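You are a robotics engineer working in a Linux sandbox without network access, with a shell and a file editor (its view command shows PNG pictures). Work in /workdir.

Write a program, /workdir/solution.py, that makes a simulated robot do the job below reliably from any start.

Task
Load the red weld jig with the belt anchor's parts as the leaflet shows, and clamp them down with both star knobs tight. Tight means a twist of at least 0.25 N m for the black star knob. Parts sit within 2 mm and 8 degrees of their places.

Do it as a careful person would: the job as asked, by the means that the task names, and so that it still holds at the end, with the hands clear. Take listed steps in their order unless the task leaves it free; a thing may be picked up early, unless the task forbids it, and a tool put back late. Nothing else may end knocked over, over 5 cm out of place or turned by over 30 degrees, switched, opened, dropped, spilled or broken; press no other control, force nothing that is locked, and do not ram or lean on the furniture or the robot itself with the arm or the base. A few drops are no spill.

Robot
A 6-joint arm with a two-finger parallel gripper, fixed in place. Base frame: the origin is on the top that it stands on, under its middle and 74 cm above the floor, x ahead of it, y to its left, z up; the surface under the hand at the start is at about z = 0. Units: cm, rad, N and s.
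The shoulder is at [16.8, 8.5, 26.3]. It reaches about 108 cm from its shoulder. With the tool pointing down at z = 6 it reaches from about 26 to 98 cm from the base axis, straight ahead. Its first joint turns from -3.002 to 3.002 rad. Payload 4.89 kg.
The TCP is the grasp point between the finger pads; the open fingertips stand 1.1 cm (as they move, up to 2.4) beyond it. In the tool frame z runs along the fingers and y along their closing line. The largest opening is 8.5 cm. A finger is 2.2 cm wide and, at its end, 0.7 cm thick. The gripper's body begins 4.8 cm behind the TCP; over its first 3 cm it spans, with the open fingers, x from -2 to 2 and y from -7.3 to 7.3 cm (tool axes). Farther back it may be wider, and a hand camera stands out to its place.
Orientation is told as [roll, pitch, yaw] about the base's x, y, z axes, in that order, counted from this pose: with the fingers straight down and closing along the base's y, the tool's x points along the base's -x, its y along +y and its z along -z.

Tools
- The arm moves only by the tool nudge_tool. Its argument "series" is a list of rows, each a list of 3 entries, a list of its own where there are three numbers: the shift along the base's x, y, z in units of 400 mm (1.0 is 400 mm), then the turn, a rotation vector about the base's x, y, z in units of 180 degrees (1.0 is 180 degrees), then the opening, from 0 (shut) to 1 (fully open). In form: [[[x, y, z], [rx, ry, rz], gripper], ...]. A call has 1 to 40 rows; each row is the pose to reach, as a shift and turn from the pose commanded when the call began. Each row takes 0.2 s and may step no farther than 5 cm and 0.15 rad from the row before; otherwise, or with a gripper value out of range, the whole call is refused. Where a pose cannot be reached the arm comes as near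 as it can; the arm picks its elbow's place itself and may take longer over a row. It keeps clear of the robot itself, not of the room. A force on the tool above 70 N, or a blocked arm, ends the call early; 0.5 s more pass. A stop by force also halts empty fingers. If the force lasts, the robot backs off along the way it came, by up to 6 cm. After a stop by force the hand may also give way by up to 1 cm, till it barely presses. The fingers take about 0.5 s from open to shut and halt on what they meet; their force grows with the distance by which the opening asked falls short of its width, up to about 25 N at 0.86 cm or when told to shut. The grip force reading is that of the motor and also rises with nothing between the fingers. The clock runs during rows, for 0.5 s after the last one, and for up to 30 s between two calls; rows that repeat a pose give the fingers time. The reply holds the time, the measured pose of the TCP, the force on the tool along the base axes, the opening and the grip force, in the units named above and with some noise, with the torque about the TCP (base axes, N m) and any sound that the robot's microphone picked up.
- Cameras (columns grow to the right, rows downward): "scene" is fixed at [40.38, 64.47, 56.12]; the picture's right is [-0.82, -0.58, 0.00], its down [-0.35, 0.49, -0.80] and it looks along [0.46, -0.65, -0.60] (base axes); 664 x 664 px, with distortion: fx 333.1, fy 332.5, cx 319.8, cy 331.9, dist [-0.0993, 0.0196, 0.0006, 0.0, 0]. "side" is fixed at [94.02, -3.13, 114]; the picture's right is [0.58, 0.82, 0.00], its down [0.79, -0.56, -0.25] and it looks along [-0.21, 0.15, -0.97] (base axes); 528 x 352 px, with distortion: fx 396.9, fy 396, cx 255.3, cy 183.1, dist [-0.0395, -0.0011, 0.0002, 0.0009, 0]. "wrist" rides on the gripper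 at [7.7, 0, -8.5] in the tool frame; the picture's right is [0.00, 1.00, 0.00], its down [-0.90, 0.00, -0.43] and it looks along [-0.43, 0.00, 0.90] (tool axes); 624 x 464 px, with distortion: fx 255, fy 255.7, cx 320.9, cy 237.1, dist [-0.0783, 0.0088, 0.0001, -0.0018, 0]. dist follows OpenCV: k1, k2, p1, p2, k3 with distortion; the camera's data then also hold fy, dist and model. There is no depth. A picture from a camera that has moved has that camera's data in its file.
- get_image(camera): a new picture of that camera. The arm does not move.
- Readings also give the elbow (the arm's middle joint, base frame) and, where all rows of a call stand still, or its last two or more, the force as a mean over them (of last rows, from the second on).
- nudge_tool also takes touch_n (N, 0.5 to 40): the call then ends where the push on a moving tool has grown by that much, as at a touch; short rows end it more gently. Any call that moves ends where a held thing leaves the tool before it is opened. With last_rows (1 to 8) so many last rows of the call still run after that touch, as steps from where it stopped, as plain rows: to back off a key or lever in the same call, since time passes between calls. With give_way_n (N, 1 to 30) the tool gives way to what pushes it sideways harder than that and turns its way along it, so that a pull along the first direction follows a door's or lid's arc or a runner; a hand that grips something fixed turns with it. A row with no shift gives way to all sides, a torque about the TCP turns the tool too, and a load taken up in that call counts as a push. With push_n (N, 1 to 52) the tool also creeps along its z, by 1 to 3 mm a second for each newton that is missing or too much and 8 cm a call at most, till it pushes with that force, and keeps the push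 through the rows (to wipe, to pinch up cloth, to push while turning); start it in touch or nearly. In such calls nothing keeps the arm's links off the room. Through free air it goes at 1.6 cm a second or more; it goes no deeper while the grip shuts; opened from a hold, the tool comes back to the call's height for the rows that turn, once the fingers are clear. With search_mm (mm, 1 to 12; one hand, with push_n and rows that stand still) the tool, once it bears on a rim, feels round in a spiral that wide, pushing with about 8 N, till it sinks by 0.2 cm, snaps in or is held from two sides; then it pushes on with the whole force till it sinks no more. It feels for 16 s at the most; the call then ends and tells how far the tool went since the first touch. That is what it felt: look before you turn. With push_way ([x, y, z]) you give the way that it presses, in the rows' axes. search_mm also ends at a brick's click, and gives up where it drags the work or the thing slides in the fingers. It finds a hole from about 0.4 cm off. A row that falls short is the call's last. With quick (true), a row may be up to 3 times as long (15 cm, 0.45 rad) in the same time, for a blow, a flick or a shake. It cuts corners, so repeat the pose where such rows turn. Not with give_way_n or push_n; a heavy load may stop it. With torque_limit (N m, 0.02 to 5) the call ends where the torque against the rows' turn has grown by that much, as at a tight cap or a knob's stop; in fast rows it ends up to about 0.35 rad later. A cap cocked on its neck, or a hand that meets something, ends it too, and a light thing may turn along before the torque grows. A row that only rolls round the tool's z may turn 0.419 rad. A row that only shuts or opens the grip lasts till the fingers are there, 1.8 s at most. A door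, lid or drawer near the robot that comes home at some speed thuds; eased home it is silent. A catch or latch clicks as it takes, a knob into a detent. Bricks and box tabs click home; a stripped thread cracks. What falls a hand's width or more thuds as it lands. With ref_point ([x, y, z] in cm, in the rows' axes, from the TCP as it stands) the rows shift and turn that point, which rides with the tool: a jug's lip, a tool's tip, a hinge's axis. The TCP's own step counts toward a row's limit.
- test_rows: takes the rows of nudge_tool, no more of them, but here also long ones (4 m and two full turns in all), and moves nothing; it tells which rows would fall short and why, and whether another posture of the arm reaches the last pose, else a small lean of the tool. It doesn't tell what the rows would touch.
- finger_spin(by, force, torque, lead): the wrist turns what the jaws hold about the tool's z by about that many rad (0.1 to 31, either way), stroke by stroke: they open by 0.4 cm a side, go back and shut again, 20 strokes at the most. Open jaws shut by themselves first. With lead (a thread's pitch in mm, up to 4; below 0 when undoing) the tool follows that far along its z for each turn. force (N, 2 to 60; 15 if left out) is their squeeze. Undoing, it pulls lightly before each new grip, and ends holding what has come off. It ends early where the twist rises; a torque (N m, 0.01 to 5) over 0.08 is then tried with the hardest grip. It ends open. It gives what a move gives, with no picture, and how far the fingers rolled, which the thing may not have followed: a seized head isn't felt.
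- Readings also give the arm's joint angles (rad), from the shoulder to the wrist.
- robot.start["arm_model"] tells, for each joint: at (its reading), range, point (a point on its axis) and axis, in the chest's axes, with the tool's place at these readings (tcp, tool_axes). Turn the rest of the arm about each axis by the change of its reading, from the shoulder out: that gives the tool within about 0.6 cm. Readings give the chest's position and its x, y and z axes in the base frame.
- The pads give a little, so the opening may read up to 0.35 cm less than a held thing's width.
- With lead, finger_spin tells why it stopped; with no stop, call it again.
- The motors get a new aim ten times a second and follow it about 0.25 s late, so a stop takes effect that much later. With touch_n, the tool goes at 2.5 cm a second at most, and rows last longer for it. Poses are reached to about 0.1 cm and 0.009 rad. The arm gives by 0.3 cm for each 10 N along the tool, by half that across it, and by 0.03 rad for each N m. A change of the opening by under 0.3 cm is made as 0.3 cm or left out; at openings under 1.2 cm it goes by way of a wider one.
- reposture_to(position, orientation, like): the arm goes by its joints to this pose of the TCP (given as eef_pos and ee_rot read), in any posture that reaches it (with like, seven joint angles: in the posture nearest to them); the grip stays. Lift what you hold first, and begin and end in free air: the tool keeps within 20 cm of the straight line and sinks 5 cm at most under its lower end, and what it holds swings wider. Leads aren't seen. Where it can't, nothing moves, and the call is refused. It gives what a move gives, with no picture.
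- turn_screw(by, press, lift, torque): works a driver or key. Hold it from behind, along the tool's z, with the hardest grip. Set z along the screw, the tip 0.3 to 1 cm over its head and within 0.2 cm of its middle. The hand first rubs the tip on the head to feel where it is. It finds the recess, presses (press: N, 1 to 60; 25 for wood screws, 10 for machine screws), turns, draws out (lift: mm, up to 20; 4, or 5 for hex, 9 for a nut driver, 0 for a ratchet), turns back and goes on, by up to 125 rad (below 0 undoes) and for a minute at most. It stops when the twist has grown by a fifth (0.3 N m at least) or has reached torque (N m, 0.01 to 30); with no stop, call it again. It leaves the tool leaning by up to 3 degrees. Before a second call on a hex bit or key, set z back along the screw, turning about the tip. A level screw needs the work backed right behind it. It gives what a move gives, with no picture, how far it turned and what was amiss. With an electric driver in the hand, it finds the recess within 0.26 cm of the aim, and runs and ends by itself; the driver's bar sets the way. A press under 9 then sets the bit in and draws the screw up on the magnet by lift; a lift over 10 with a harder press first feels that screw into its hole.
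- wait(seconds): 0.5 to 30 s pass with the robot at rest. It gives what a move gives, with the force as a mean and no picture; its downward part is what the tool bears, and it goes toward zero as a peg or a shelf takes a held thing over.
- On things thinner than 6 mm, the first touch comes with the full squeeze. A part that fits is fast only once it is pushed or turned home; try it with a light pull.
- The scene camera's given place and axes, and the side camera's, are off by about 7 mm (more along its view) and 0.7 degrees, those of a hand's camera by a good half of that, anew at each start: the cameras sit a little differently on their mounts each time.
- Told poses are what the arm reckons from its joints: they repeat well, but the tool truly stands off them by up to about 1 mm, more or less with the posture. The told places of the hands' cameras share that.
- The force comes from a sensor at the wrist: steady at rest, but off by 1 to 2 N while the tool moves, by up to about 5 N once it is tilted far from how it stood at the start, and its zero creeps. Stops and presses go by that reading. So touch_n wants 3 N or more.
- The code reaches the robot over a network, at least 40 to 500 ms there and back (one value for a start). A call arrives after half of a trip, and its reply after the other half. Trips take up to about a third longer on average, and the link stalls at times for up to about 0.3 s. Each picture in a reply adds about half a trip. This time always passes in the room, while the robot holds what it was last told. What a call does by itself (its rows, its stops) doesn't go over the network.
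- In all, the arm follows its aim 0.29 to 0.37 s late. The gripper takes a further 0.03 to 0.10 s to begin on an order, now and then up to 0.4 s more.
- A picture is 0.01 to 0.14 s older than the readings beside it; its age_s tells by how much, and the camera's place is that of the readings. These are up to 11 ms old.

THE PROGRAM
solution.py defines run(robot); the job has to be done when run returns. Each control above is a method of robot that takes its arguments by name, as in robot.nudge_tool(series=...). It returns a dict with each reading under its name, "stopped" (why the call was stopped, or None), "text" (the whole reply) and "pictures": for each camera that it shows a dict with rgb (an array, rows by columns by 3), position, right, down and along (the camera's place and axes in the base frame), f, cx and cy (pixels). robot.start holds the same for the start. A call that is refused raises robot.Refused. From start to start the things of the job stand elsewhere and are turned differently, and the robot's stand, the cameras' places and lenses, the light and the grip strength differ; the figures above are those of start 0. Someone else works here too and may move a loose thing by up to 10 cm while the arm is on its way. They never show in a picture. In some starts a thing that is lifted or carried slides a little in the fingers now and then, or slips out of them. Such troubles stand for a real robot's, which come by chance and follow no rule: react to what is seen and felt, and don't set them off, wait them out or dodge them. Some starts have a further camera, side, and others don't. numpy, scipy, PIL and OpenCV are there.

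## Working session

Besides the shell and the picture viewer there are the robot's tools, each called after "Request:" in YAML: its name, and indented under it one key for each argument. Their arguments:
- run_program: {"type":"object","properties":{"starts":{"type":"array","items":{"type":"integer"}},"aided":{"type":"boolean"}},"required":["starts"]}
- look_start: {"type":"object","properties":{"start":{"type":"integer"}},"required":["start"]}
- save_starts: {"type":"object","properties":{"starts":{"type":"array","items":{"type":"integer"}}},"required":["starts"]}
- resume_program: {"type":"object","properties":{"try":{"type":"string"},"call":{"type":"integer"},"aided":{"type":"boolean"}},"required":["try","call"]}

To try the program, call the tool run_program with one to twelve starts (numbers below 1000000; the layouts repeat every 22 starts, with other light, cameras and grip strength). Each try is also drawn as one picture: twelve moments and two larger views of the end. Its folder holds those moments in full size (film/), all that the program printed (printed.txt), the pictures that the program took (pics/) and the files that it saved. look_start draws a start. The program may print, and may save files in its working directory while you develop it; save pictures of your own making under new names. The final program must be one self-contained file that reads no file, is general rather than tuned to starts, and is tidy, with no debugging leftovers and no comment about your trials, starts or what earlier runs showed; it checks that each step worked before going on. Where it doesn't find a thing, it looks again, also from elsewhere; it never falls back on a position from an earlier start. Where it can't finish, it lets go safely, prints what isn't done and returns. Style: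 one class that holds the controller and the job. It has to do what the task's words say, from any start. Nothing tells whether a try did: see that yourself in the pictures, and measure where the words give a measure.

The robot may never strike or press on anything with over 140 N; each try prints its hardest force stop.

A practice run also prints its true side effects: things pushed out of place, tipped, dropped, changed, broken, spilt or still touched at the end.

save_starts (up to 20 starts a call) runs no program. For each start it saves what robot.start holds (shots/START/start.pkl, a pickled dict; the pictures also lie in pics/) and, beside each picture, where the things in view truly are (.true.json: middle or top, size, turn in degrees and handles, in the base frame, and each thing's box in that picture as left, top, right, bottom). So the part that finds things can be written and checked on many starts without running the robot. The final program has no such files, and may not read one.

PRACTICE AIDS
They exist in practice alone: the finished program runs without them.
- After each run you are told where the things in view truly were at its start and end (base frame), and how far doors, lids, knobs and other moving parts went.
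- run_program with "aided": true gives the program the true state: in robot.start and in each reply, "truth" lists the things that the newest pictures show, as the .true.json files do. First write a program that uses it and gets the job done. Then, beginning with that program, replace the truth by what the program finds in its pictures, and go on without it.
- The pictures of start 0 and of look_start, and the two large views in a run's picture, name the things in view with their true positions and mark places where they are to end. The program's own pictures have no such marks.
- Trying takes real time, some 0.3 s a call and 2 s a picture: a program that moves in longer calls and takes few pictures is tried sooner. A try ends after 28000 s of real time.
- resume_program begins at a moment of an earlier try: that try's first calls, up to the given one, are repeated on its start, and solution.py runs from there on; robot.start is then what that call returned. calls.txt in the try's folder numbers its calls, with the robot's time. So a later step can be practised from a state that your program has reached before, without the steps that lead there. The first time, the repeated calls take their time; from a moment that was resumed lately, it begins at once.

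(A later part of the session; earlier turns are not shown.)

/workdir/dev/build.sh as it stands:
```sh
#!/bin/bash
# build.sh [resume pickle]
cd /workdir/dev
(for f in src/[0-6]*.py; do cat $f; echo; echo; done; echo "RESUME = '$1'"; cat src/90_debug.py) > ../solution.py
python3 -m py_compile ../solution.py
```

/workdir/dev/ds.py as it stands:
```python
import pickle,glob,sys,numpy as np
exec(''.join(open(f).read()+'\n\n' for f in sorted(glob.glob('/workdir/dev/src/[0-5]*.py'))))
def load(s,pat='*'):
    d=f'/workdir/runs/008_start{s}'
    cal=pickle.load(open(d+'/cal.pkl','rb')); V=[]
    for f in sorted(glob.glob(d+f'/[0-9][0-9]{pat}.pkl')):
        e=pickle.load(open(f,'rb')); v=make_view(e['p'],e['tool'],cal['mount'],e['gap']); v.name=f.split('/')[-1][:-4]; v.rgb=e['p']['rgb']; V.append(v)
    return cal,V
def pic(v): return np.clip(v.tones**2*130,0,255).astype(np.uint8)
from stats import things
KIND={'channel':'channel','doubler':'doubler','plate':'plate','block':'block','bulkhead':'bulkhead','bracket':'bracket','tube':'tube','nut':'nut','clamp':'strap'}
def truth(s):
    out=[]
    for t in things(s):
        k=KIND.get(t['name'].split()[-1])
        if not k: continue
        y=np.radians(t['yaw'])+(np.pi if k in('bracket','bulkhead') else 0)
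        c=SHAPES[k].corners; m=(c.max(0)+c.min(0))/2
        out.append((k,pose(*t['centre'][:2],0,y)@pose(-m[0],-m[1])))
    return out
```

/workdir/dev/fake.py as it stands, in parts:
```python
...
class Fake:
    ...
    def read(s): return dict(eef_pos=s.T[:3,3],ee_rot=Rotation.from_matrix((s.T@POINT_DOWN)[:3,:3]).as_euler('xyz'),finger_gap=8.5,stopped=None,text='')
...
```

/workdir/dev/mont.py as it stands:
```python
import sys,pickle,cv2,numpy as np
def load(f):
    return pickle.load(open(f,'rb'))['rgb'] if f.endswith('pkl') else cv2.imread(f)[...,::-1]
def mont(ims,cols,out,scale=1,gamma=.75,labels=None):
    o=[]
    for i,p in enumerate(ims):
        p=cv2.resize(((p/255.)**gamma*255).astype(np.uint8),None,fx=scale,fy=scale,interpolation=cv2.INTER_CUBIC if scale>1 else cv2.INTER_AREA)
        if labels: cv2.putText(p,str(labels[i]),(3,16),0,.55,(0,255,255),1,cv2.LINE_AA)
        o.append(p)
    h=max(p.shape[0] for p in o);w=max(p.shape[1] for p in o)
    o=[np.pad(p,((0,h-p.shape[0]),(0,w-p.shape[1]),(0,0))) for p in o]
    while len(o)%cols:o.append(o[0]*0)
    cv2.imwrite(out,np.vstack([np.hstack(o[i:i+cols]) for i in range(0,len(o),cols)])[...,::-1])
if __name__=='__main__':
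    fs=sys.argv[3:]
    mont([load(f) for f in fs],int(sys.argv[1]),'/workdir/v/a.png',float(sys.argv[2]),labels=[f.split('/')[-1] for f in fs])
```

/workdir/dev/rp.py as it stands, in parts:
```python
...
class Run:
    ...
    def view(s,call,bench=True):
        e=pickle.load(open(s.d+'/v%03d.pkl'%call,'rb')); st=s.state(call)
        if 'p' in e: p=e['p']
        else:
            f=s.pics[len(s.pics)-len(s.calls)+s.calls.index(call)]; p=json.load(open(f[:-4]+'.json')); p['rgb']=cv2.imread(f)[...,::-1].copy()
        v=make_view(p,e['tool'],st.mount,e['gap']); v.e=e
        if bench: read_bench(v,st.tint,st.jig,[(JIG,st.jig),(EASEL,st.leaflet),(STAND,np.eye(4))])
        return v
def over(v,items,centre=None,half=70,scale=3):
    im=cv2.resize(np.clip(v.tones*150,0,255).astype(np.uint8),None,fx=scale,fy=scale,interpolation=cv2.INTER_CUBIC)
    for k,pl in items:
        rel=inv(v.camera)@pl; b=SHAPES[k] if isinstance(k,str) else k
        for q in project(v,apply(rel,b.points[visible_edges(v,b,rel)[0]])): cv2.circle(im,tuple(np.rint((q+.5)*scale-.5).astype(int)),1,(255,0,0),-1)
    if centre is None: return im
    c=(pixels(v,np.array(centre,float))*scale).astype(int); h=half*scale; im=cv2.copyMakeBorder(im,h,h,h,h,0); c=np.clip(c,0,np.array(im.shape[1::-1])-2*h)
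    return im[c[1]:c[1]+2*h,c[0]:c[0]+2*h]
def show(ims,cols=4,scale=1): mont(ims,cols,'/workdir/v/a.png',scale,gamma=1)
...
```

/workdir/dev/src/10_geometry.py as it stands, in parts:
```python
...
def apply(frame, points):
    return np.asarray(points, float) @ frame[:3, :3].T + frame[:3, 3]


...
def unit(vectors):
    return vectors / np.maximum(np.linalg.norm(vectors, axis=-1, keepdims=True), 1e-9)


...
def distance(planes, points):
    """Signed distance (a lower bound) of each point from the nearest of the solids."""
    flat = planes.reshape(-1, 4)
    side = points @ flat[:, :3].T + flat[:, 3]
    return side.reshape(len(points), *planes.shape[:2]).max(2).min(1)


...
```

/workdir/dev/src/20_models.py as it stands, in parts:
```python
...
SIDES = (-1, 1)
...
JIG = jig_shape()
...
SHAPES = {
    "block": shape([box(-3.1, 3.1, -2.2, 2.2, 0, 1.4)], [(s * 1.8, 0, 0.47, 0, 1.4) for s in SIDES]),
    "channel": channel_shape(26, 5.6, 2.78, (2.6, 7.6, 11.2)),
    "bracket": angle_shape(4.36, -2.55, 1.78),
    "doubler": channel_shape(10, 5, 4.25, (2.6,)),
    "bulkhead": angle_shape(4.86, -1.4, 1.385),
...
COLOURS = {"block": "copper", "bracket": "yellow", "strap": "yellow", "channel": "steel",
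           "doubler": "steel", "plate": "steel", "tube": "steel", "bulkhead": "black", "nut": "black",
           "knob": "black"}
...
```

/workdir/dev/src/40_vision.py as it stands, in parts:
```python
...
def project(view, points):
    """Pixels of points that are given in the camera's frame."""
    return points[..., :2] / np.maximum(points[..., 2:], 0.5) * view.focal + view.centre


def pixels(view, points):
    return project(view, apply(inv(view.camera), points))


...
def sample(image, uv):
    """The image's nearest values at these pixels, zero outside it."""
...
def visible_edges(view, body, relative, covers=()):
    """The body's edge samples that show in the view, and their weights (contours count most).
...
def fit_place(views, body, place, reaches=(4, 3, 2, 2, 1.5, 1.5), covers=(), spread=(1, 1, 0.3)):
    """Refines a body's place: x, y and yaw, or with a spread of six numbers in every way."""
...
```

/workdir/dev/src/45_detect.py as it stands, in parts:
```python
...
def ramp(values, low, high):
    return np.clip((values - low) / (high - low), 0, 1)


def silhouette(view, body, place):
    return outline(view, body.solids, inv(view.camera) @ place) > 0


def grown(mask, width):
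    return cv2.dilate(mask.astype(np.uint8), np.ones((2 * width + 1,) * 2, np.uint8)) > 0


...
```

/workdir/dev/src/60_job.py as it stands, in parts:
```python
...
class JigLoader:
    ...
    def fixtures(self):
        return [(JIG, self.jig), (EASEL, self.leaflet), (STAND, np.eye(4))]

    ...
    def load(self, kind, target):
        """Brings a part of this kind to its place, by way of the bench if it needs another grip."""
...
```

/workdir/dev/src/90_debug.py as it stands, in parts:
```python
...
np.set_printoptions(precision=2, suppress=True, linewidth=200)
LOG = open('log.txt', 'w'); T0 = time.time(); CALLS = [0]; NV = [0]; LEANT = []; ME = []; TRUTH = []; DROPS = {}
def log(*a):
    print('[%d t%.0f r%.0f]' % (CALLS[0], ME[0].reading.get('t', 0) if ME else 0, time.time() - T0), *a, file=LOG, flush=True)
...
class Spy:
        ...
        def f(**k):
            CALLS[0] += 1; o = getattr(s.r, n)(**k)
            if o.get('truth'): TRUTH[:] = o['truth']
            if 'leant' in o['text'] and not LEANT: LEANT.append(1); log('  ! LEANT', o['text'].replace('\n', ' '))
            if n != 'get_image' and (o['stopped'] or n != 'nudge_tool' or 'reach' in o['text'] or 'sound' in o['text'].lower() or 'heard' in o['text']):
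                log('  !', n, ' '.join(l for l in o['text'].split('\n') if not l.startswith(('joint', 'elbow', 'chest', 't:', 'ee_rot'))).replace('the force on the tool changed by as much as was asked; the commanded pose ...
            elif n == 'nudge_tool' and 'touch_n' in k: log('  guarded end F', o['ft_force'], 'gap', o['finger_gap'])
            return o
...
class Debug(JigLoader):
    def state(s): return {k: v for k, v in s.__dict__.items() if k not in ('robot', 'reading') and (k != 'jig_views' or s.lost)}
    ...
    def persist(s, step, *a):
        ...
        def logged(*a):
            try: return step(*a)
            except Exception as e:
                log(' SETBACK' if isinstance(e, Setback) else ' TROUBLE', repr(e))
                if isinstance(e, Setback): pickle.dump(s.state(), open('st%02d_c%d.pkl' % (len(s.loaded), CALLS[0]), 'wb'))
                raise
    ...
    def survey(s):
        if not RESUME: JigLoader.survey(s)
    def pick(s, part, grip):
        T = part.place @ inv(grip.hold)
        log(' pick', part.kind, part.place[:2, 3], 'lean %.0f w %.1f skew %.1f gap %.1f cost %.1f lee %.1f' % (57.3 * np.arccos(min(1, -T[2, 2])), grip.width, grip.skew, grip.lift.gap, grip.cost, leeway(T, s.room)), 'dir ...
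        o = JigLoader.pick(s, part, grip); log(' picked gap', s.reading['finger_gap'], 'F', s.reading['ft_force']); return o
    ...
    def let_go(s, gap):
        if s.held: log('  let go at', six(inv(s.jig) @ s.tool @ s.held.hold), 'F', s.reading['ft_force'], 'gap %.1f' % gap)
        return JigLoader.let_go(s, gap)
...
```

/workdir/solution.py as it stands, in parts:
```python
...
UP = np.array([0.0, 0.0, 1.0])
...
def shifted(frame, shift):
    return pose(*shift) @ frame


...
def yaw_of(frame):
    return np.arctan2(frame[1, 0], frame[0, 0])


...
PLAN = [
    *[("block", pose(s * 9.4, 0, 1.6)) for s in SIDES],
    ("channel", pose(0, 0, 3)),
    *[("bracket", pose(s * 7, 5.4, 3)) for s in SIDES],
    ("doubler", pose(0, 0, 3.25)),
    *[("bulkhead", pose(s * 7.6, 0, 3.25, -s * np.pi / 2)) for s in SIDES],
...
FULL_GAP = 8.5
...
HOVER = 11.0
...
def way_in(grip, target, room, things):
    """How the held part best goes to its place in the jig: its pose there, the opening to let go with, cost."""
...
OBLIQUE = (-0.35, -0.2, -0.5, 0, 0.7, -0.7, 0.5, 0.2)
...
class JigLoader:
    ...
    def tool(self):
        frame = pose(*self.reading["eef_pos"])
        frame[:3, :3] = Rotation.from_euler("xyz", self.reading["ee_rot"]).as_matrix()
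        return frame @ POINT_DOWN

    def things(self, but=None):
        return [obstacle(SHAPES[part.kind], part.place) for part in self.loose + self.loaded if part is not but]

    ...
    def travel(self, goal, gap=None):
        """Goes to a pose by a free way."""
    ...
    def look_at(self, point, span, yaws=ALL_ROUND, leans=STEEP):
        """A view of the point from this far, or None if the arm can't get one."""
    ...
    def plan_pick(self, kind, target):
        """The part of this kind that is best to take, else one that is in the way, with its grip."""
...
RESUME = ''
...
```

View /workdir/v/a.png

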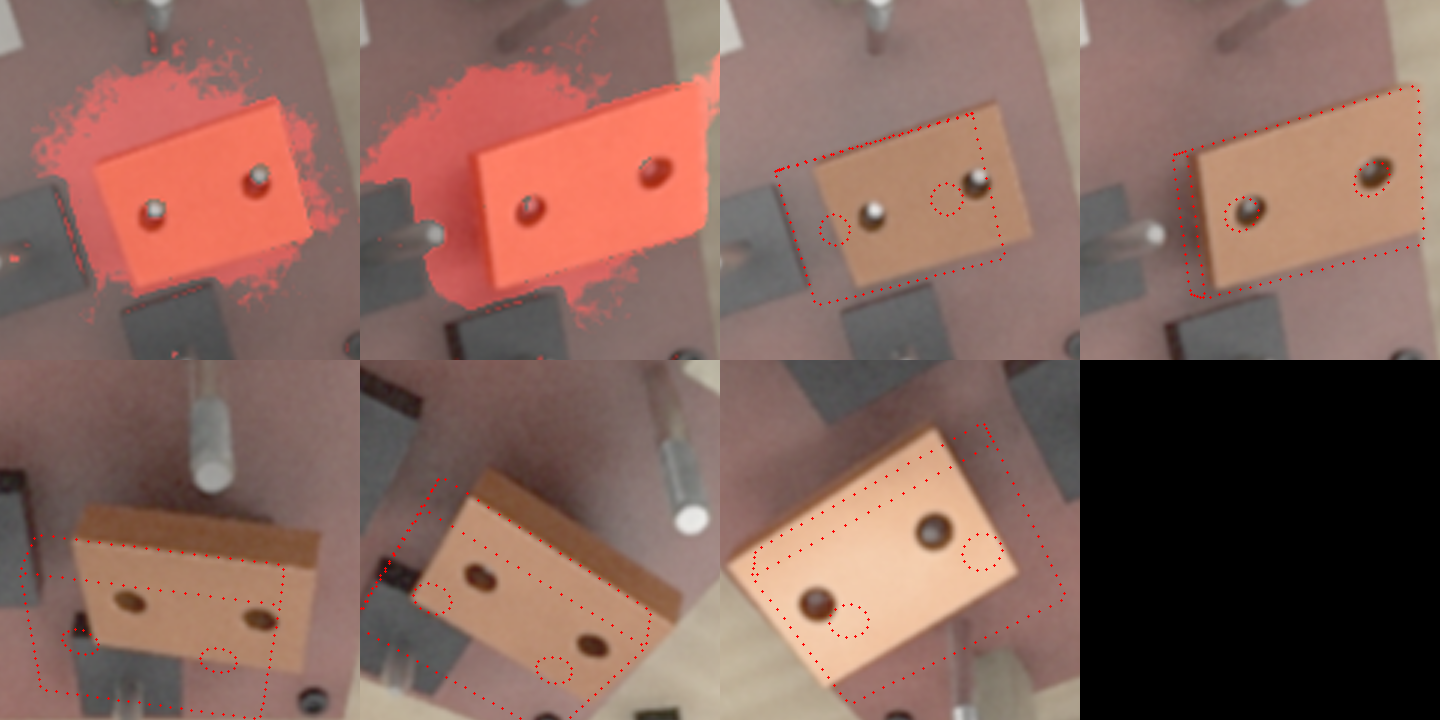

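```bash
cd /workdir/dev; ls ../runs/027_start40/st*; python3 - <<'EOF'
p='src/90_debug.py'; s=open(p).read()
s=s.replace("""                if isinstance(e, Setback): pickle""","""                SETBACKS.append(len(s.loaded))
                if SETBACKS.count(len(s.loaded)) > 8 or CALLS[0] > 800: raise SystemExit('debug abort')
                if isinstance(e, Setback): pickle""")
s=s.replace("TRUTH = [];","TRUTH = []; SETBACKS = [];")
open(p,'w').write(s)
EOF
cat > probe_drop.py <<'EOF'
def probe(s):
    if not RESUME: s.survey()
    pickle.dump(s.state(), open('st00_c%d.pkl' % CALLS[0], 'wb'))
    meta = []; full = list.__getitem__
    for n, off in LIST:
        kind, target = full(PLAN, n)
        try:
            s.room.shunned.clear(); s.lost.clear()
            s.pick(*s.plan_pick(kind, s.jig @ target))
            entry = way_in(s.held, s.jig @ target, s.room, s.things()); place = entry.place if entry else s.jig @ target
            s.travel(shifted(place, UP * (HOVER + 1 - place[2, 3]) + s.jig[:3, :3] @ off) @ inv(s.held.hold))
            w = s.held.width; spot = s.tool[:3, 3] * [1, 1, 0] + 3 * UP; s.let_go(min(w + 1, FULL_GAP))
            calls = []; truth = []
            for yaw in np.arange(4) * np.pi / 2:
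                if s.look_at(spot, 27, yaw_of(s.jig) + yaw + np.array([0, 0.4, -0.4]), OBLIQUE): calls.append(CALLS[0]); truth += [t for t in TRUTH if t not in truth]
            meta.append(dict(kind=kind, spot=spot, calls=calls, truth=truth)); pickle.dump(meta, open('meta.pkl', 'wb')); log('dropped', kind, calls)
        except Trouble as e:
            log('skip', kind, repr(e))
            if s.held: s.let_go(FULL_GAP)
Debug.work = probe
EOF
f=$(ls /workdir/runs/027_start40/st06_c*.pkl | head -1); echo $f; ./build.sh $f; echo "LIST = [(6,(0,0,0)),(8,(0,0.5,0)),(10,(0.3,0.3,0)),(13,(0,-0.5,0)),(16,(0,0,0)),(17,(0,0,0)),(7,(1,2,0)),(11,(0,-3,0)),(15,(3,0,0)),(9,(2,-2,0)),(14,(0.5,0.5,0)),(18,(-6,0,0))]" >> ../solution.py; cat probe_drop.py >> ../solution.py; python3 -m py_compile ../solution.py
```

```text
../runs/027_start40/st00_c23.pkl
../runs/027_start40/st01_c38.pkl
../runs/027_start40/st02_c52.pkl
../runs/027_start40/st02_c61.pkl
../runs/027_start40/st03_c79.pkl
../runs/027_start40/st04_c93.pkl
../runs/027_start40/st04_c95.pkl
../runs/027_start40/st05_c109.pkl
../runs/027_start40/st06_c123.pkl
../runs/027_start40/st07_c172.pkl
../runs/027_start40/st08_c190.pkl
../runs/027_start40/st09_c204.pkl
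../runs/027_start40/st10_c218.pkl
../runs/027_start40/st11_c236.pkl
../runs/027_start40/st12_c250.pkl
../runs/027_start40/st12_c258.pkl
../runs/027_start40/st13_c276.pkl
../runs/027_start40/st14_c290.pkl
../runs/027_start40/st15_c306.pkl
../runs/027_start40/st16_c320.pkl
../runs/027_start40/st17_c341.pkl
../runs/027_start40/st18_c367.pkl
../runs/027_start40/st18_c379.pkl
/workdir/runs/027_start40/st06_c123.pkl
```

Request:
resume_program:
  try: "027_start40"
  call: 123
  aided: true

```text
start 40: the program ran to its end; ended at 892 s after 218 calls; force stops 0; side effects: none; picture: runs/029_start40/film.png
truly, at the start (base frame, cm): long channel middle [50.3, -32.6, 1.4], turned -9.0 degrees; deep doubler middle [25.8, -20.7, 2.1], turned 20.0 degrees; shallow closing plate middle [95.6, 0.1, 0.8], turned -161.0 degrees; copper backing block middle [31.9, -35.8, 0.7], turned 5.0 degrees; black bulkhead middle [29.6, -28.9, 2.0], turned -85.0 degrees; gold angle bracket middle [28.9, -7.0, 2.0], turned 50.0 degrees; crush tube middle [56.9, -5.1, 2.0], turned -143.0 degrees; square weld nut middle [36.2, -4.6, 0.5], turned -66.0 degrees; square weld nut middle [42.0, 0.8, 0.5], turned 3.0 degrees; yellow strap clamp middle [17.0, -6.7, 0.7], turned -88.0 degrees; copper backing block middle [85.3, -22.5, 0.7], turned 127.0 degrees; black bulkhead middle [80.2, -9.0, 2.0], turned 135.0 degrees; gold angle bracket middle [103.5, -18.2, 2.0], turned 59.0 degrees; crush tube middle [98.6, -29.0, 2.0], turned 70.0 degrees; square weld nut middle [100.5, -8.2, 0.5], turned -24.0 degrees; square weld nut middle [66.7, -1.2, 0.5], turned 168.0 degrees
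truly, at the end (base frame, cm): long channel middle [60.0, -15.5, 4.4], turned -180.0 degrees; deep doubler middle [60.0, -15.5, 5.4], turned 0.0 degrees; shallow closing plate middle [61.7, -5.2, 1.9], turned -160.0 degrees; copper backing block middle [69.4, -15.5, 2.3], turned 1.0 degrees; black bulkhead middle [52.4, -15.5, 5.3], turned -88.0 degrees; gold angle bracket middle [53.0, -10.5, 5.0], turned -180.0 degrees; crush tube middle [56.0, -3.7, 0.9], turned -43.0 degrees; square weld nut middle [36.2, -4.6, 0.5], turned -66.0 degrees; square weld nut middle [67.5, -11.2, 4.2], turned 172.0 degrees; yellow strap clamp middle [62.2, -23.8, 2.3], turned 8.0 degrees; copper backing block middle [50.6, -15.5, 2.3], turned 179.0 degrees; black bulkhead middle [87.4, -9.2, 2.0], turned 141.0 degrees; gold angle bracket middle [67.0, -10.4, 5.0], turned 180.0 degrees; crush tube middle [66.1, -15.8, 4.3], turned -12.0 degrees; square weld nut middle [81.9, -5.6, 0.5], turned 173.0 degrees; square weld nut middle [50.9, -14.6, 4.0], turned 159.0 degrees
```

```bash
cd /workdir/runs/029_start40; grep -E 'dropped|skip|SLIP|Error' log.txt | cut -c1-200; cd /workdir/dev; cat > t28.py <<'EOF'
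from rp import *
r=Run(sys.argv[1]); M=pickle.load(open(r.d+'/meta.pkl','rb')); ims=[]
st=r.state(999)
for m in M:
    v=r.view(m['calls'][0],False); ims.append(over(v,[],m['spot'],half=150,scale=1))
show(ims,4,1.25)
EOF
python3 t28.py 029_start40
```

```text
[141 t367 r388] dropped bulkhead [135, 137, 139, 141]
[159 t412 r441] dropped tube [153, 155, 157, 159]
[177 t458 r491] dropped nut [171, 173, 175, 177]
[195 t512 r549] dropped nut [189, 191, 193, 195]
[213 t561 r589] dropped strap [207, 209, 211, 213]
[231 t608 r630] dropped knob [225, 227, 229, 231]
[239 t626 r644] skip bulkhead Setback('the fingers did not close on the bulkhead')
[257 t679 r702] dropped nut [251, 253, 255, 257]
[275 t726 r746] dropped strap [269, 271, 273, 275]
[293 t773 r795] dropped tube [287, 289, 291, 293]
[311 t818 r845] dropped plate [305, 307, 309, 311]
[341 t891 r929] dropped knob [335, 337, 339, 341]
```

View /workdir/v/a.png

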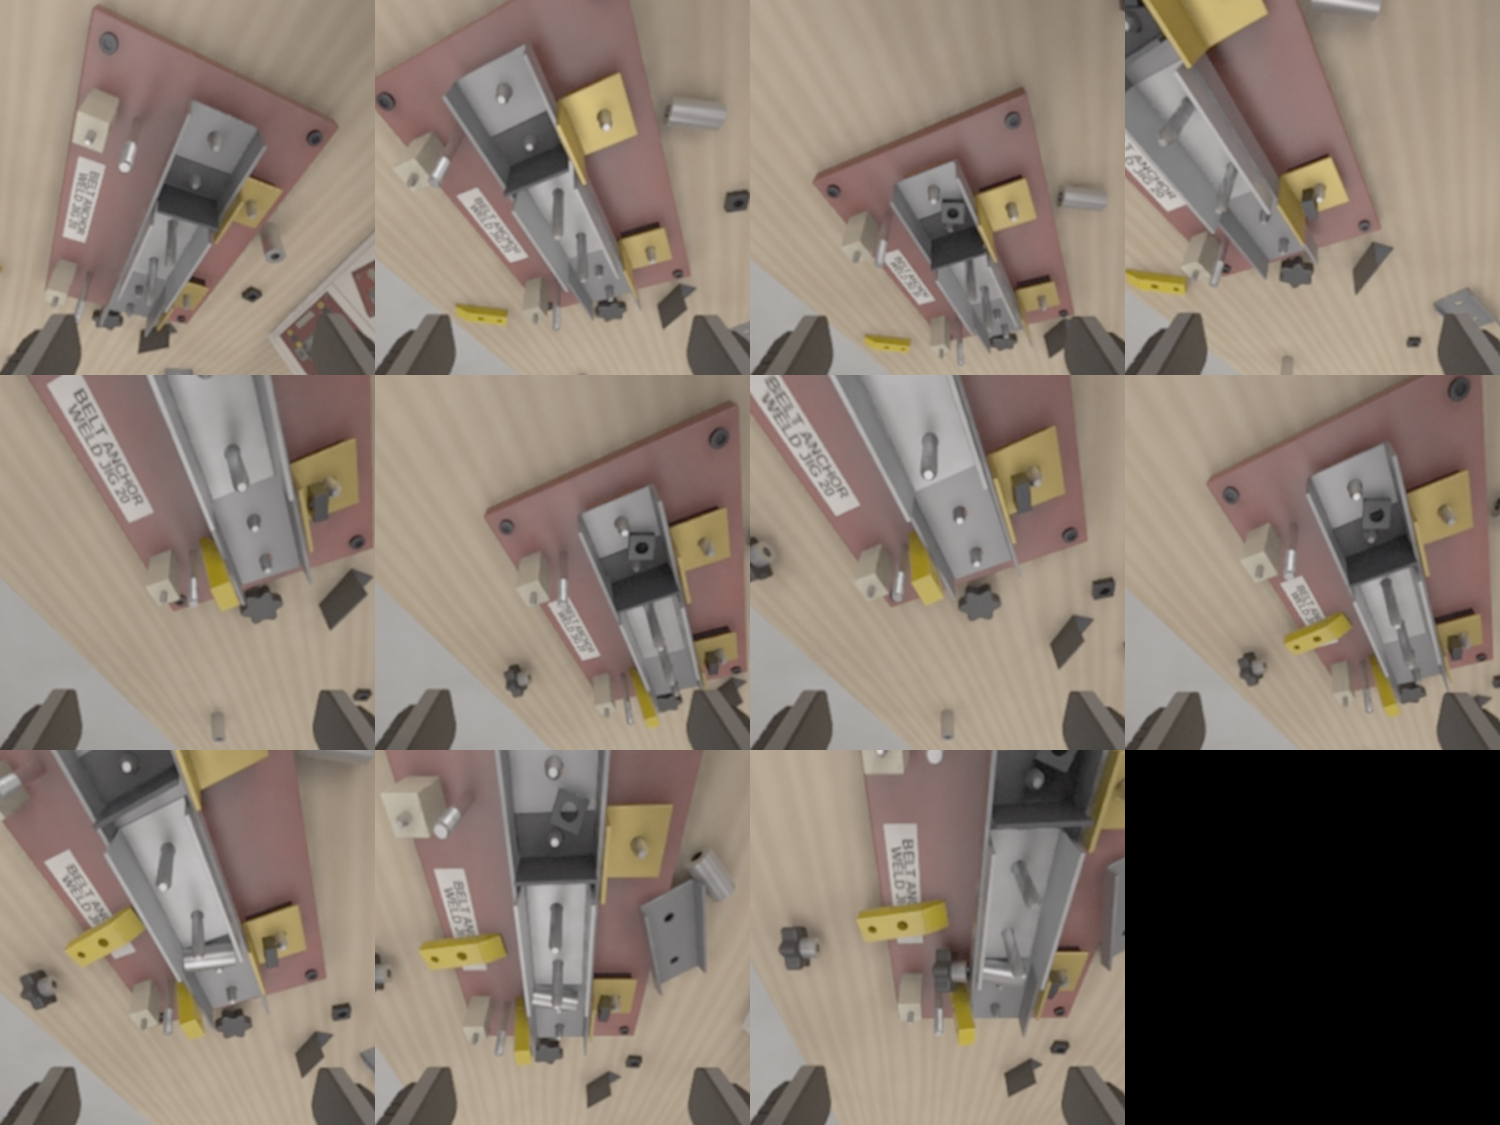

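```bash
cd /workdir/dev; cat > fall.py <<'EOF'
def strange_edges(view, covers):
    """The view's edges that none of the known things accounts for, as doubled directions."""
    slope = sum((cv2.Scharr(view.tones, -1, 1, 0) + 1j * cv2.Scharr(view.tones, -1, 0, 1)).transpose(2, 0, 1) ** 2)
    known = np.uint8(grown(~view.free, 2))
    for body, place in covers:
        relative = inv(view.camera) @ place
        index = visible_edges(view, body, relative)[0]
        ends = [project(view, apply(relative, body.points[index] + s * 0.3 * body.tangents[index])) for s in SIDES]
        cv2.polylines(known, np.int32(np.stack(ends, 1)), False, 1, 4)
    return np.complex64(unit(slope[..., None])[..., 0] * ramp(abs(slope) ** 0.5, 0.3, 1.2) * (known == 0))


def edge_scores(view, edges, body, turns, shifts):
    """For many poses of a body, how much of its outline lies along the given edges."""
    every = slice(None, None, len(body.points) // 120 + 1)
    to_camera = inv(view.camera)
    turns, shifts = np.float32(to_camera[:3, :3] @ turns), np.float32(apply(to_camera, shifts))
    points, along, one, two = (turns @ np.float32(each[every].T) for each in (body.points, body.tangents, body.one, body.two))
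    points += shifts[..., None]
    one, two = (points * one).sum(1) < 0, (points * two).sum(1) < 0
    ray = points[:, :2] / points[:, 2:]
    way = along[:, :2] - ray * along[:, 2:]
    way = (way[:, 1] + 1j * way[:, 0]) ** 2
    seen = sample(edges, ray.transpose(0, 2, 1) * np.float32(view.focal) + np.float32(view.centre))
    return ((seen * way).real / (abs(way) + 0.1) * ((one != two) + 0.6 * (one & two & body.sharp[every]))).sum(1)


def find_fallen(views, kind, around, covers):
    body, chance = SHAPES[kind], np.random.default_rng(0)
    middle, size = body.corners.mean(0), norm(np.ptp(body.corners, axis=0))
    edges = [strange_edges(view, covers) for view in views]
    grid = around * [1, 1, 0] + np.mgrid[-13:13:0.4, -13:13:0.4, 0.5:11:0.4].reshape(3, -1).T
    odds = np.prod([sample(cv2.GaussianBlur(abs(each), (0, 0), 2.5 * size) + 0.01, pixels(view, grid)) + 0.01
                    for view, each in zip(views, edges)], 0) ** (5 / len(views))
    spots = chance.choice(grid, 20000, p=odds / odds.sum(dtype=float))
    turns = Rotation.random(len(spots), chance).as_matrix()
    for blur, kept in zip(np.geomspace(3 + 0.3 * size, 1.2, 12), np.geomspace(1000, 20, 12).astype(int)):
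        blurred = [cv2.GaussianBlur(each.real, (0, 0), blur) + 1j * cv2.GaussianBlur(each.imag, (0, 0), blur) for each in edges]
        scores = sum(edge_scores(view, each, body, turns, spots - turns @ middle) for view, each in zip(views, blurred))
        order = np.argsort(-scores)
        cells = np.column_stack([spots, np.einsum("nij,j,nkj->nik", turns, [0.3 * size, 0, 0.15 * size], turns).reshape(-1, 9)])
        best = order[np.sort(np.unique(np.round(cells[order] / 0.8), axis=0, return_index=True)[1])[:kept]]
        found = turns[best], spots[best]
        copies = 4000 // kept
        noise = chance.normal(size=(copies, kept, 6)) * chance.uniform(0.2, 1, (copies, kept, 1)) * blur * np.repeat([0.08, 0.3 / size], 3)
        noise[0] = 0
        spots = (found[1] + noise[..., :3]).reshape(-1, 3)
        turns = Rotation.from_rotvec(noise[..., 3:].reshape(-1, 3)).as_matrix() @ np.tile(found[0], (copies, 1, 1))
    fits = []
    for turn, spot in zip(*found):
        place = np.eye(4)
        place[:3] = np.column_stack([turn, spot - turn @ middle])
        place, support = fit_place(views, body, place, (4, 3, 2, 2, 1.5, 1.5), covers, [1] * 3 + [0.3] * 3)
        points = apply(place, body.points)
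        depth = np.min([points[:, 2], *(distance(cover.planes, apply(inv(at), points)) for cover, at in covers)], 0)
        fits.append((place, support * np.exp(-6 * np.mean(depth < -0.15)) * (depth.min() < 0.3), support))
    return fits, edges
EOF
cat > t29.py <<'EOF'
from rp import *
import time
exec(open('fall.py').read())
np.set_printoptions(precision=2,suppress=True,linewidth=200)
r=Run('029_start40'); M=pickle.load(open(r.d+'/meta.pkl','rb')); st=r.state(999); J=inv(st.jig)
known=pickle.load(open('known.pkl','rb')) if os.path.exists('known.pkl') else {}
ims=[]
for i in map(int,sys.argv[1:]):
    m=M[i]; V=[r.view(c,False) for c in m['calls']]; e=V[0].e; kind=m['kind']
    covers=[(JIG,st.jig)]+[(SHAPES[k],p) for k,p in e['loaded']+e['loose']+[known[j] for j in known if j<i] if norm((p[:3,3]-m['spot'])[:2])<25]
    t=time.time(); fits,edges=find_fallen(V,kind,m['spot'],covers); best=max(fits,key=lambda f:f[1])
    c=SHAPES[kind].corners; mid=apply(best[0],(c.max(0)+c.min(0))/2)
    tr=[(t['name'][-6:],apply(J,t['centre'])) for t in m['truth'] if kind[:3] in t['name'] and norm(t['centre']-m['spot'])<16]
    print(i,kind,'%.0fs'%(time.time()-t),'mid',apply(J,mid),'merits',np.array([f[1] for f in fits]),'sup %.2f'%best[2],'truth',tr[-2:],flush=True)
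    if best[1]>0.5: known[i]=(kind,best[0]); pickle.dump(known,open('known.pkl','wb'))
    v=V[0]; t=v.tones; v.tones=t*.7+abs(edges[0])[...,None]*[1,1,0]; ims.append(over(v,[],m['spot'],half=135,scale=1)); v.tones=t
    ims+=[over(v,[(kind,best[0])],mid,half=45,scale=3) for v in V]
show(ims,5)
EOF
rm -f known.pkl; export OMP_NUM_THREADS=1 OPENBLAS_NUM_THREADS=1; python3 t29.py 0 1 2 3 4
```

```text
0 bulkhead 2s mid [-18.56  13.33   9.5 ] merits [0. 0. 0. 0. 0. 0. 0. 0. 0. 0. 0. 0. 0. 0. 0. 0. 0. 0. 0. 0.] sup 0.19 truth [('lkhead', array([-7.59, -0.09,  5.3 ]))]
1 tube 2s mid [-2.63 10.94  0.89] merits [0.05 0.04 0.04 0.05 0.04 0.04 0.04 0.34 0.06 0.04 0.   0.05 0.   0.41 0.32 0.03 0.31 0.05 0.16 0.  ] sup 0.41 truth [('h tube', array([-3.59, 11.41,  0.9 ]))]
2 nut 2s mid [-3.25 12.23  1.45] merits [0.   0.   0.   0.   0.   0.   0.   0.   0.   0.   0.   0.48 0.   0.   0.   0.   0.   0.   0.   0.  ] sup 0.48 truth [('ld nut', array([-9.09,  0.71,  4.  ]))]
3 nut 2s mid [-4.06 10.87  1.41] merits [0.   0.   0.   0.   0.18 0.   0.18 0.37 0.36 0.21 0.27 0.37 0.   0.41 0.27 0.21 0.39 0.43 0.34 0.33] sup 0.43 truth [('ld nut', array([7.51, 4.31, 4.2 ]))]
4 strap 2s mid [  2.04 -15.26   8.51] merits [0. 0. 0. 0. 0. 0. 0. 0. 0. 0. 0. 0. 0. 0. 0. 0. 0. 0. 0. 0.] sup 0.23 truth []
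```

View /workdir/v/a.png

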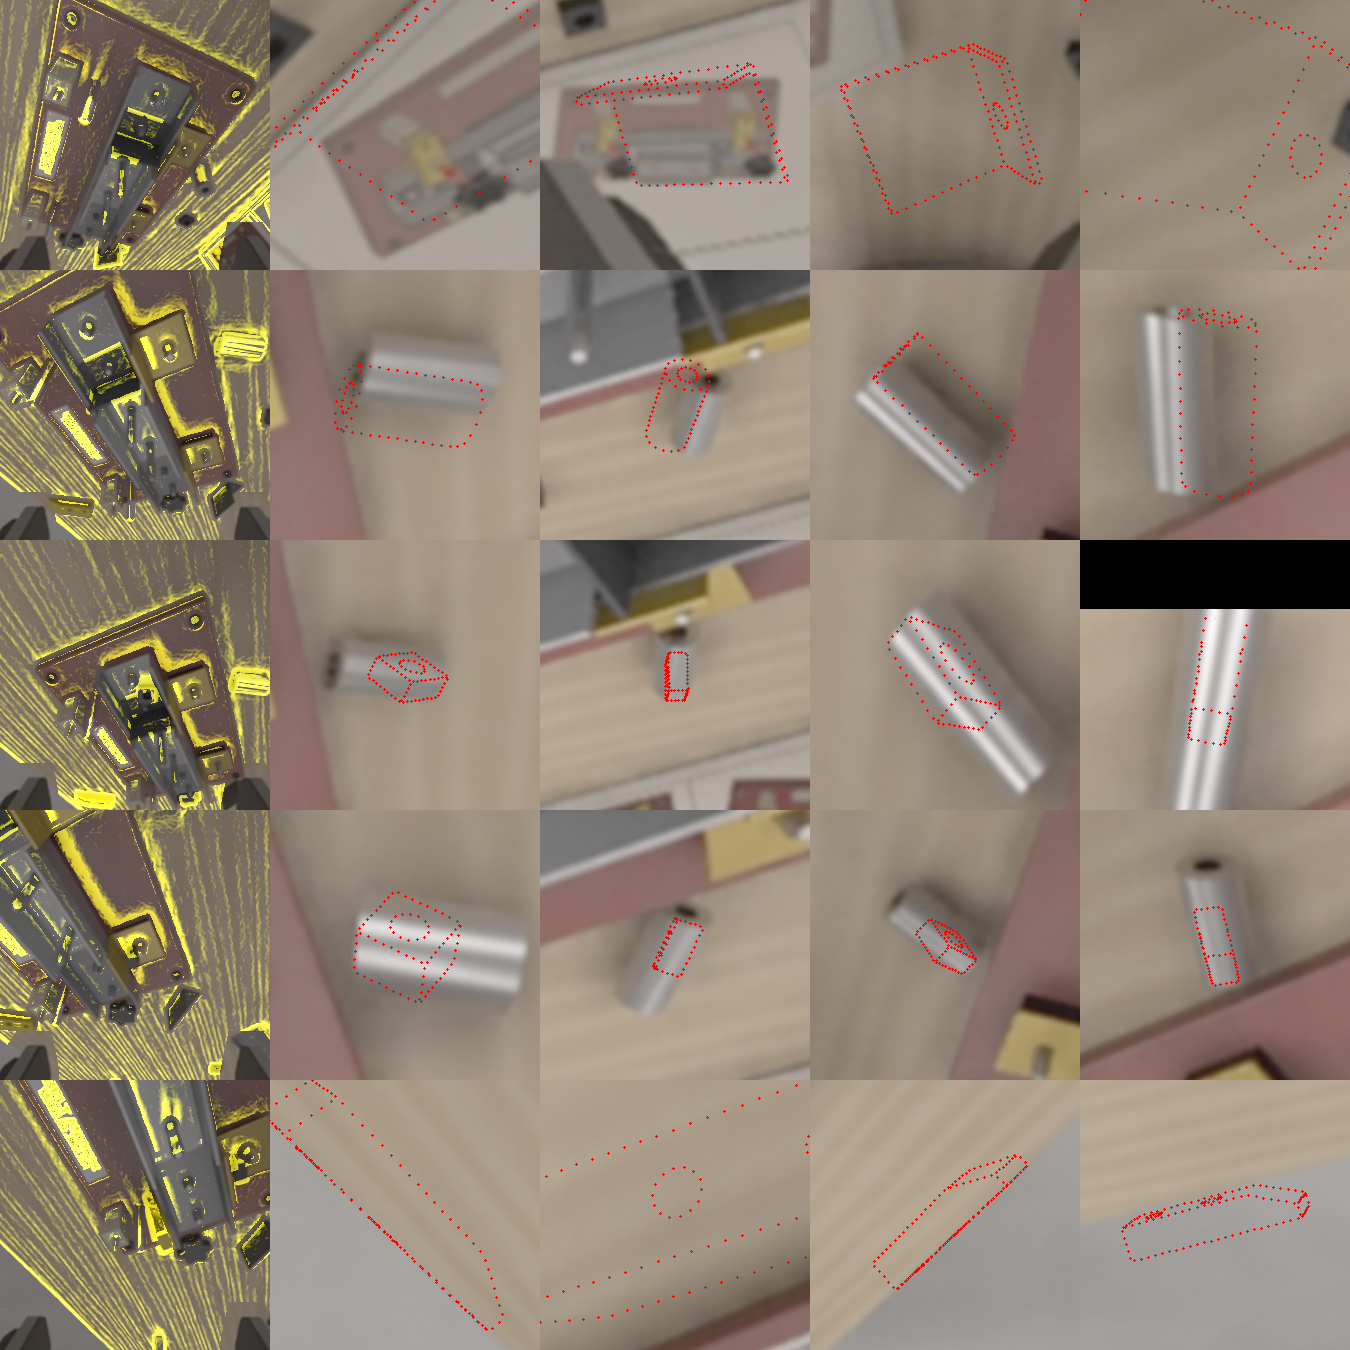

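```bash
cd /workdir/dev; cat > fall.py <<'EOF'
def strange_edges(view, covers):
    """The view's sharp edges that none of the known things accounts for, as doubled directions."""
    slope = ((cv2.Scharr(view.tones, -1, 1, 0) + 1j * cv2.Scharr(view.tones, -1, 0, 1)) ** 2).sum(2)
    steepness = abs(slope) ** 0.5
    sharpness = ramp(steepness - cv2.morphologyEx(steepness, cv2.MORPH_OPEN, np.ones((5, 5))), 0.4, 1.2)
    crest = cv2.Canny(*(np.int16(100 * part) for part in (np.sqrt(slope).real, np.sqrt(slope).imag)), 50, 70, L2gradient=True)
    known = np.uint8(grown(~view.free | silhouette(view, *view.fixtures[1]), 2))
    for body, place in covers:
        relative = inv(view.camera) @ place
        index = visible_edges(view, body, relative)[0]
        ends = [project(view, apply(relative, body.points[index] + s * 0.3 * body.tangents[index])) for s in SIDES]
        cv2.polylines(known, np.int32(np.rint(np.stack(ends, 1))), False, 1, 3)
    return slope / (abs(slope) + 1e-6) * sharpness * (crest > 0) * (known == 0)


def edge_scores(view, edges, colour, body, turns, shifts):
    """For many poses of a body, how much of its outline lies along the given edges, round the given colour."""
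    every = slice(None, None, len(body.points) // 120 + 1)
    to_camera = inv(view.camera)
    turns, shifts = np.float32(to_camera[:3, :3] @ turns), np.float32(apply(to_camera, shifts))[..., None]
    inner = np.vstack([(solid.corners + solid.corners.mean(0)) / 2 for solid in body.solids])
    points, along, one, two = (turns @ np.float32(each[every].T) for each in (body.points, body.tangents, body.one, body.two))
    points += shifts
    one, two = (points * one).sum(1) < 0, (points * two).sum(1) < 0
    way = along[:, :2] - points[:, :2] / points[:, 2:] * along[:, 2:]
    way = (way[:, 1] + 1j * way[:, 0]) ** 2
    seen = sample(edges, project(view, points.transpose(0, 2, 1)))
    score = -((seen * way).real / (abs(way) + 0.1) * ((one != two) + 0.6 * (one & two & body.sharp[every]))).sum(1)
    return score, sample(colour, project(view, (turns @ inner.T + shifts).transpose(0, 2, 1))).mean(1)


def find_fallen(views, kind, around, covers):
    body, chance = SHAPES[kind], np.random.default_rng(0)
    middle, size = body.corners.mean(0), norm(np.ptp(body.corners, axis=0))
    edges = [strange_edges(view, covers) for view in views]
    colours = [view.looks[COLOURS[kind]] for view in views]
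    grid = around * [1, 1, 0] + np.mgrid[-13:13:0.4, -13:13:0.4, 0.5:11:0.4].reshape(3, -1).T
    odds = np.prod([sample(cv2.GaussianBlur(abs(each) * cv2.dilate(colour, np.ones((5, 5))), (0, 0), 2.5 * size), pixels(view, grid)) + 0.002
                    for view, each, colour in zip(views, edges, colours)], 0) ** (5 / len(views))
    spots = chance.choice(grid, 20000, p=odds / odds.sum(dtype=float))
    turns = Rotation.random(len(spots), chance).as_matrix()
    for blur, kept in zip(np.geomspace(2.5 + 0.3 * size, 1.2, 12), np.geomspace(1000, 20, 12).astype(int)):
        blurred = [cv2.GaussianBlur(each.real, (0, 0), blur) + 1j * cv2.GaussianBlur(each.imag, (0, 0), blur) for each in edges]
        scores, shares = np.mean([edge_scores(view, each, colour, body, turns, spots - turns @ middle) for view, each, colour in zip(views, blurred, colours)], 0)
        order = np.argsort(-scores * (shares + 0.1))
        cells = np.column_stack([spots, np.einsum("nij,j,nkj->nik", turns, [0.3 * size, 0, 0.15 * size], turns).reshape(-1, 9)])
        best = order[np.sort(np.unique(np.round(cells[order] / 0.8), axis=0, return_index=True)[1])[:kept]]
        found = turns[best], spots[best]
        copies = 6000 // kept
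        noise = chance.normal(size=(copies, kept, 6)) * chance.uniform(0.2, 1, (copies, kept, 1)) * blur * np.repeat([0.08, 0.3 / size], 3)
        noise[0] = 0
        spots = (found[1] + noise[..., :3]).reshape(-1, 3)
        turns = Rotation.from_rotvec(noise[..., 3:].reshape(-1, 3)).as_matrix() @ np.tile(found[0], (copies, 1, 1))
    fits = []
    for turn, spot in zip(*found):
        place = np.eye(4)
        place[:3] = np.column_stack([turn, spot - turn @ middle])
        place, support = fit_place(views, body, place, (4, 3, 2, 2, 1.5, 1.5), covers, [1] * 3 + [0.3] * 3)
        points = apply(place, body.points)
        depth = np.min([points[:, 2], *(distance(cover.planes, apply(inv(at), points)) for cover, at in covers)], 0)
        fits.append((place, support * np.exp(-6 * np.mean(depth < -0.15)) * (depth.min() < 0.3), support))
    return fits, edges
EOF
python3 - <<'EOF'
s=open('/workdir/dev/fall.py').read()
s=s.replace("way = (way[:, 1] + 1j * way[:, 0]) ** 2","way = (way[:, 0] - 1j * way[:, 1]) ** 2")
open('/workdir/dev/fall.py','w').write(s)
EOF
sed -i 's/r.view(c,False) for c in m/r.view(c) for c in m/' t29.py; rm -f known.pkl; export OMP_NUM_THREADS=1 OPENBLAS_NUM_THREADS=1; python3 t29.py 0 1 2 3 4
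```

```text
0 bulkhead 4s mid [-7.56  0.02  5.33] merits [0.59 0.59 0.57 0.57 0.45 0.41 0.34 0.35 0.37 0.37 0.38 0.36 0.46 0.36 0.51 0.35 0.36 0.42 0.3  0.07] sup 0.59 truth [('lkhead', array([-7.59, -0.09,  5.3 ]))]
1 tube 3s mid [-3.58 11.48  0.99] merits [0.58 0.57 0.58 0.58 0.58 0.59 0.58 0.58 0.58 0.58 0.58 0.57 0.58 0.58 0.58 0.58 0.58 0.58 0.35 0.37] sup 0.59 truth [('h tube', array([-3.59, 11.41,  0.9 ]))]
2 nut 2s mid [-9.05  0.83  4.05] merits [0.27 0.79 0.79 0.8  0.25 0.1  0.26 0.25 0.48 0.1  0.48 0.43 0.11 0.11 0.1  0.51 0.44 0.49 0.1  0.1 ] sup 0.80 truth [('ld nut', array([-9.09,  0.71,  4.  ]))]
3 nut 2s mid [7.5  4.37 4.27] merits [0.78 0.09 0.78 0.1  0.08 0.1  0.08 0.11 0.09 0.09 0.07 0.11 0.77 0.09 0.07 0.78 0.09 0.09 0.09 0.09] sup 0.78 truth [('ld nut', array([7.51, 4.31, 4.2 ]))]
4 strap 3s mid [ 9.36 -3.48  5.19] merits [0.6  0.59 0.78 0.54 0.6  0.71 0.77 0.71 0.36 0.49 0.54 0.53 0.26 0.47 0.53 0.38 0.49 0.49 0.48 0.15] sup 0.78 truth []
```

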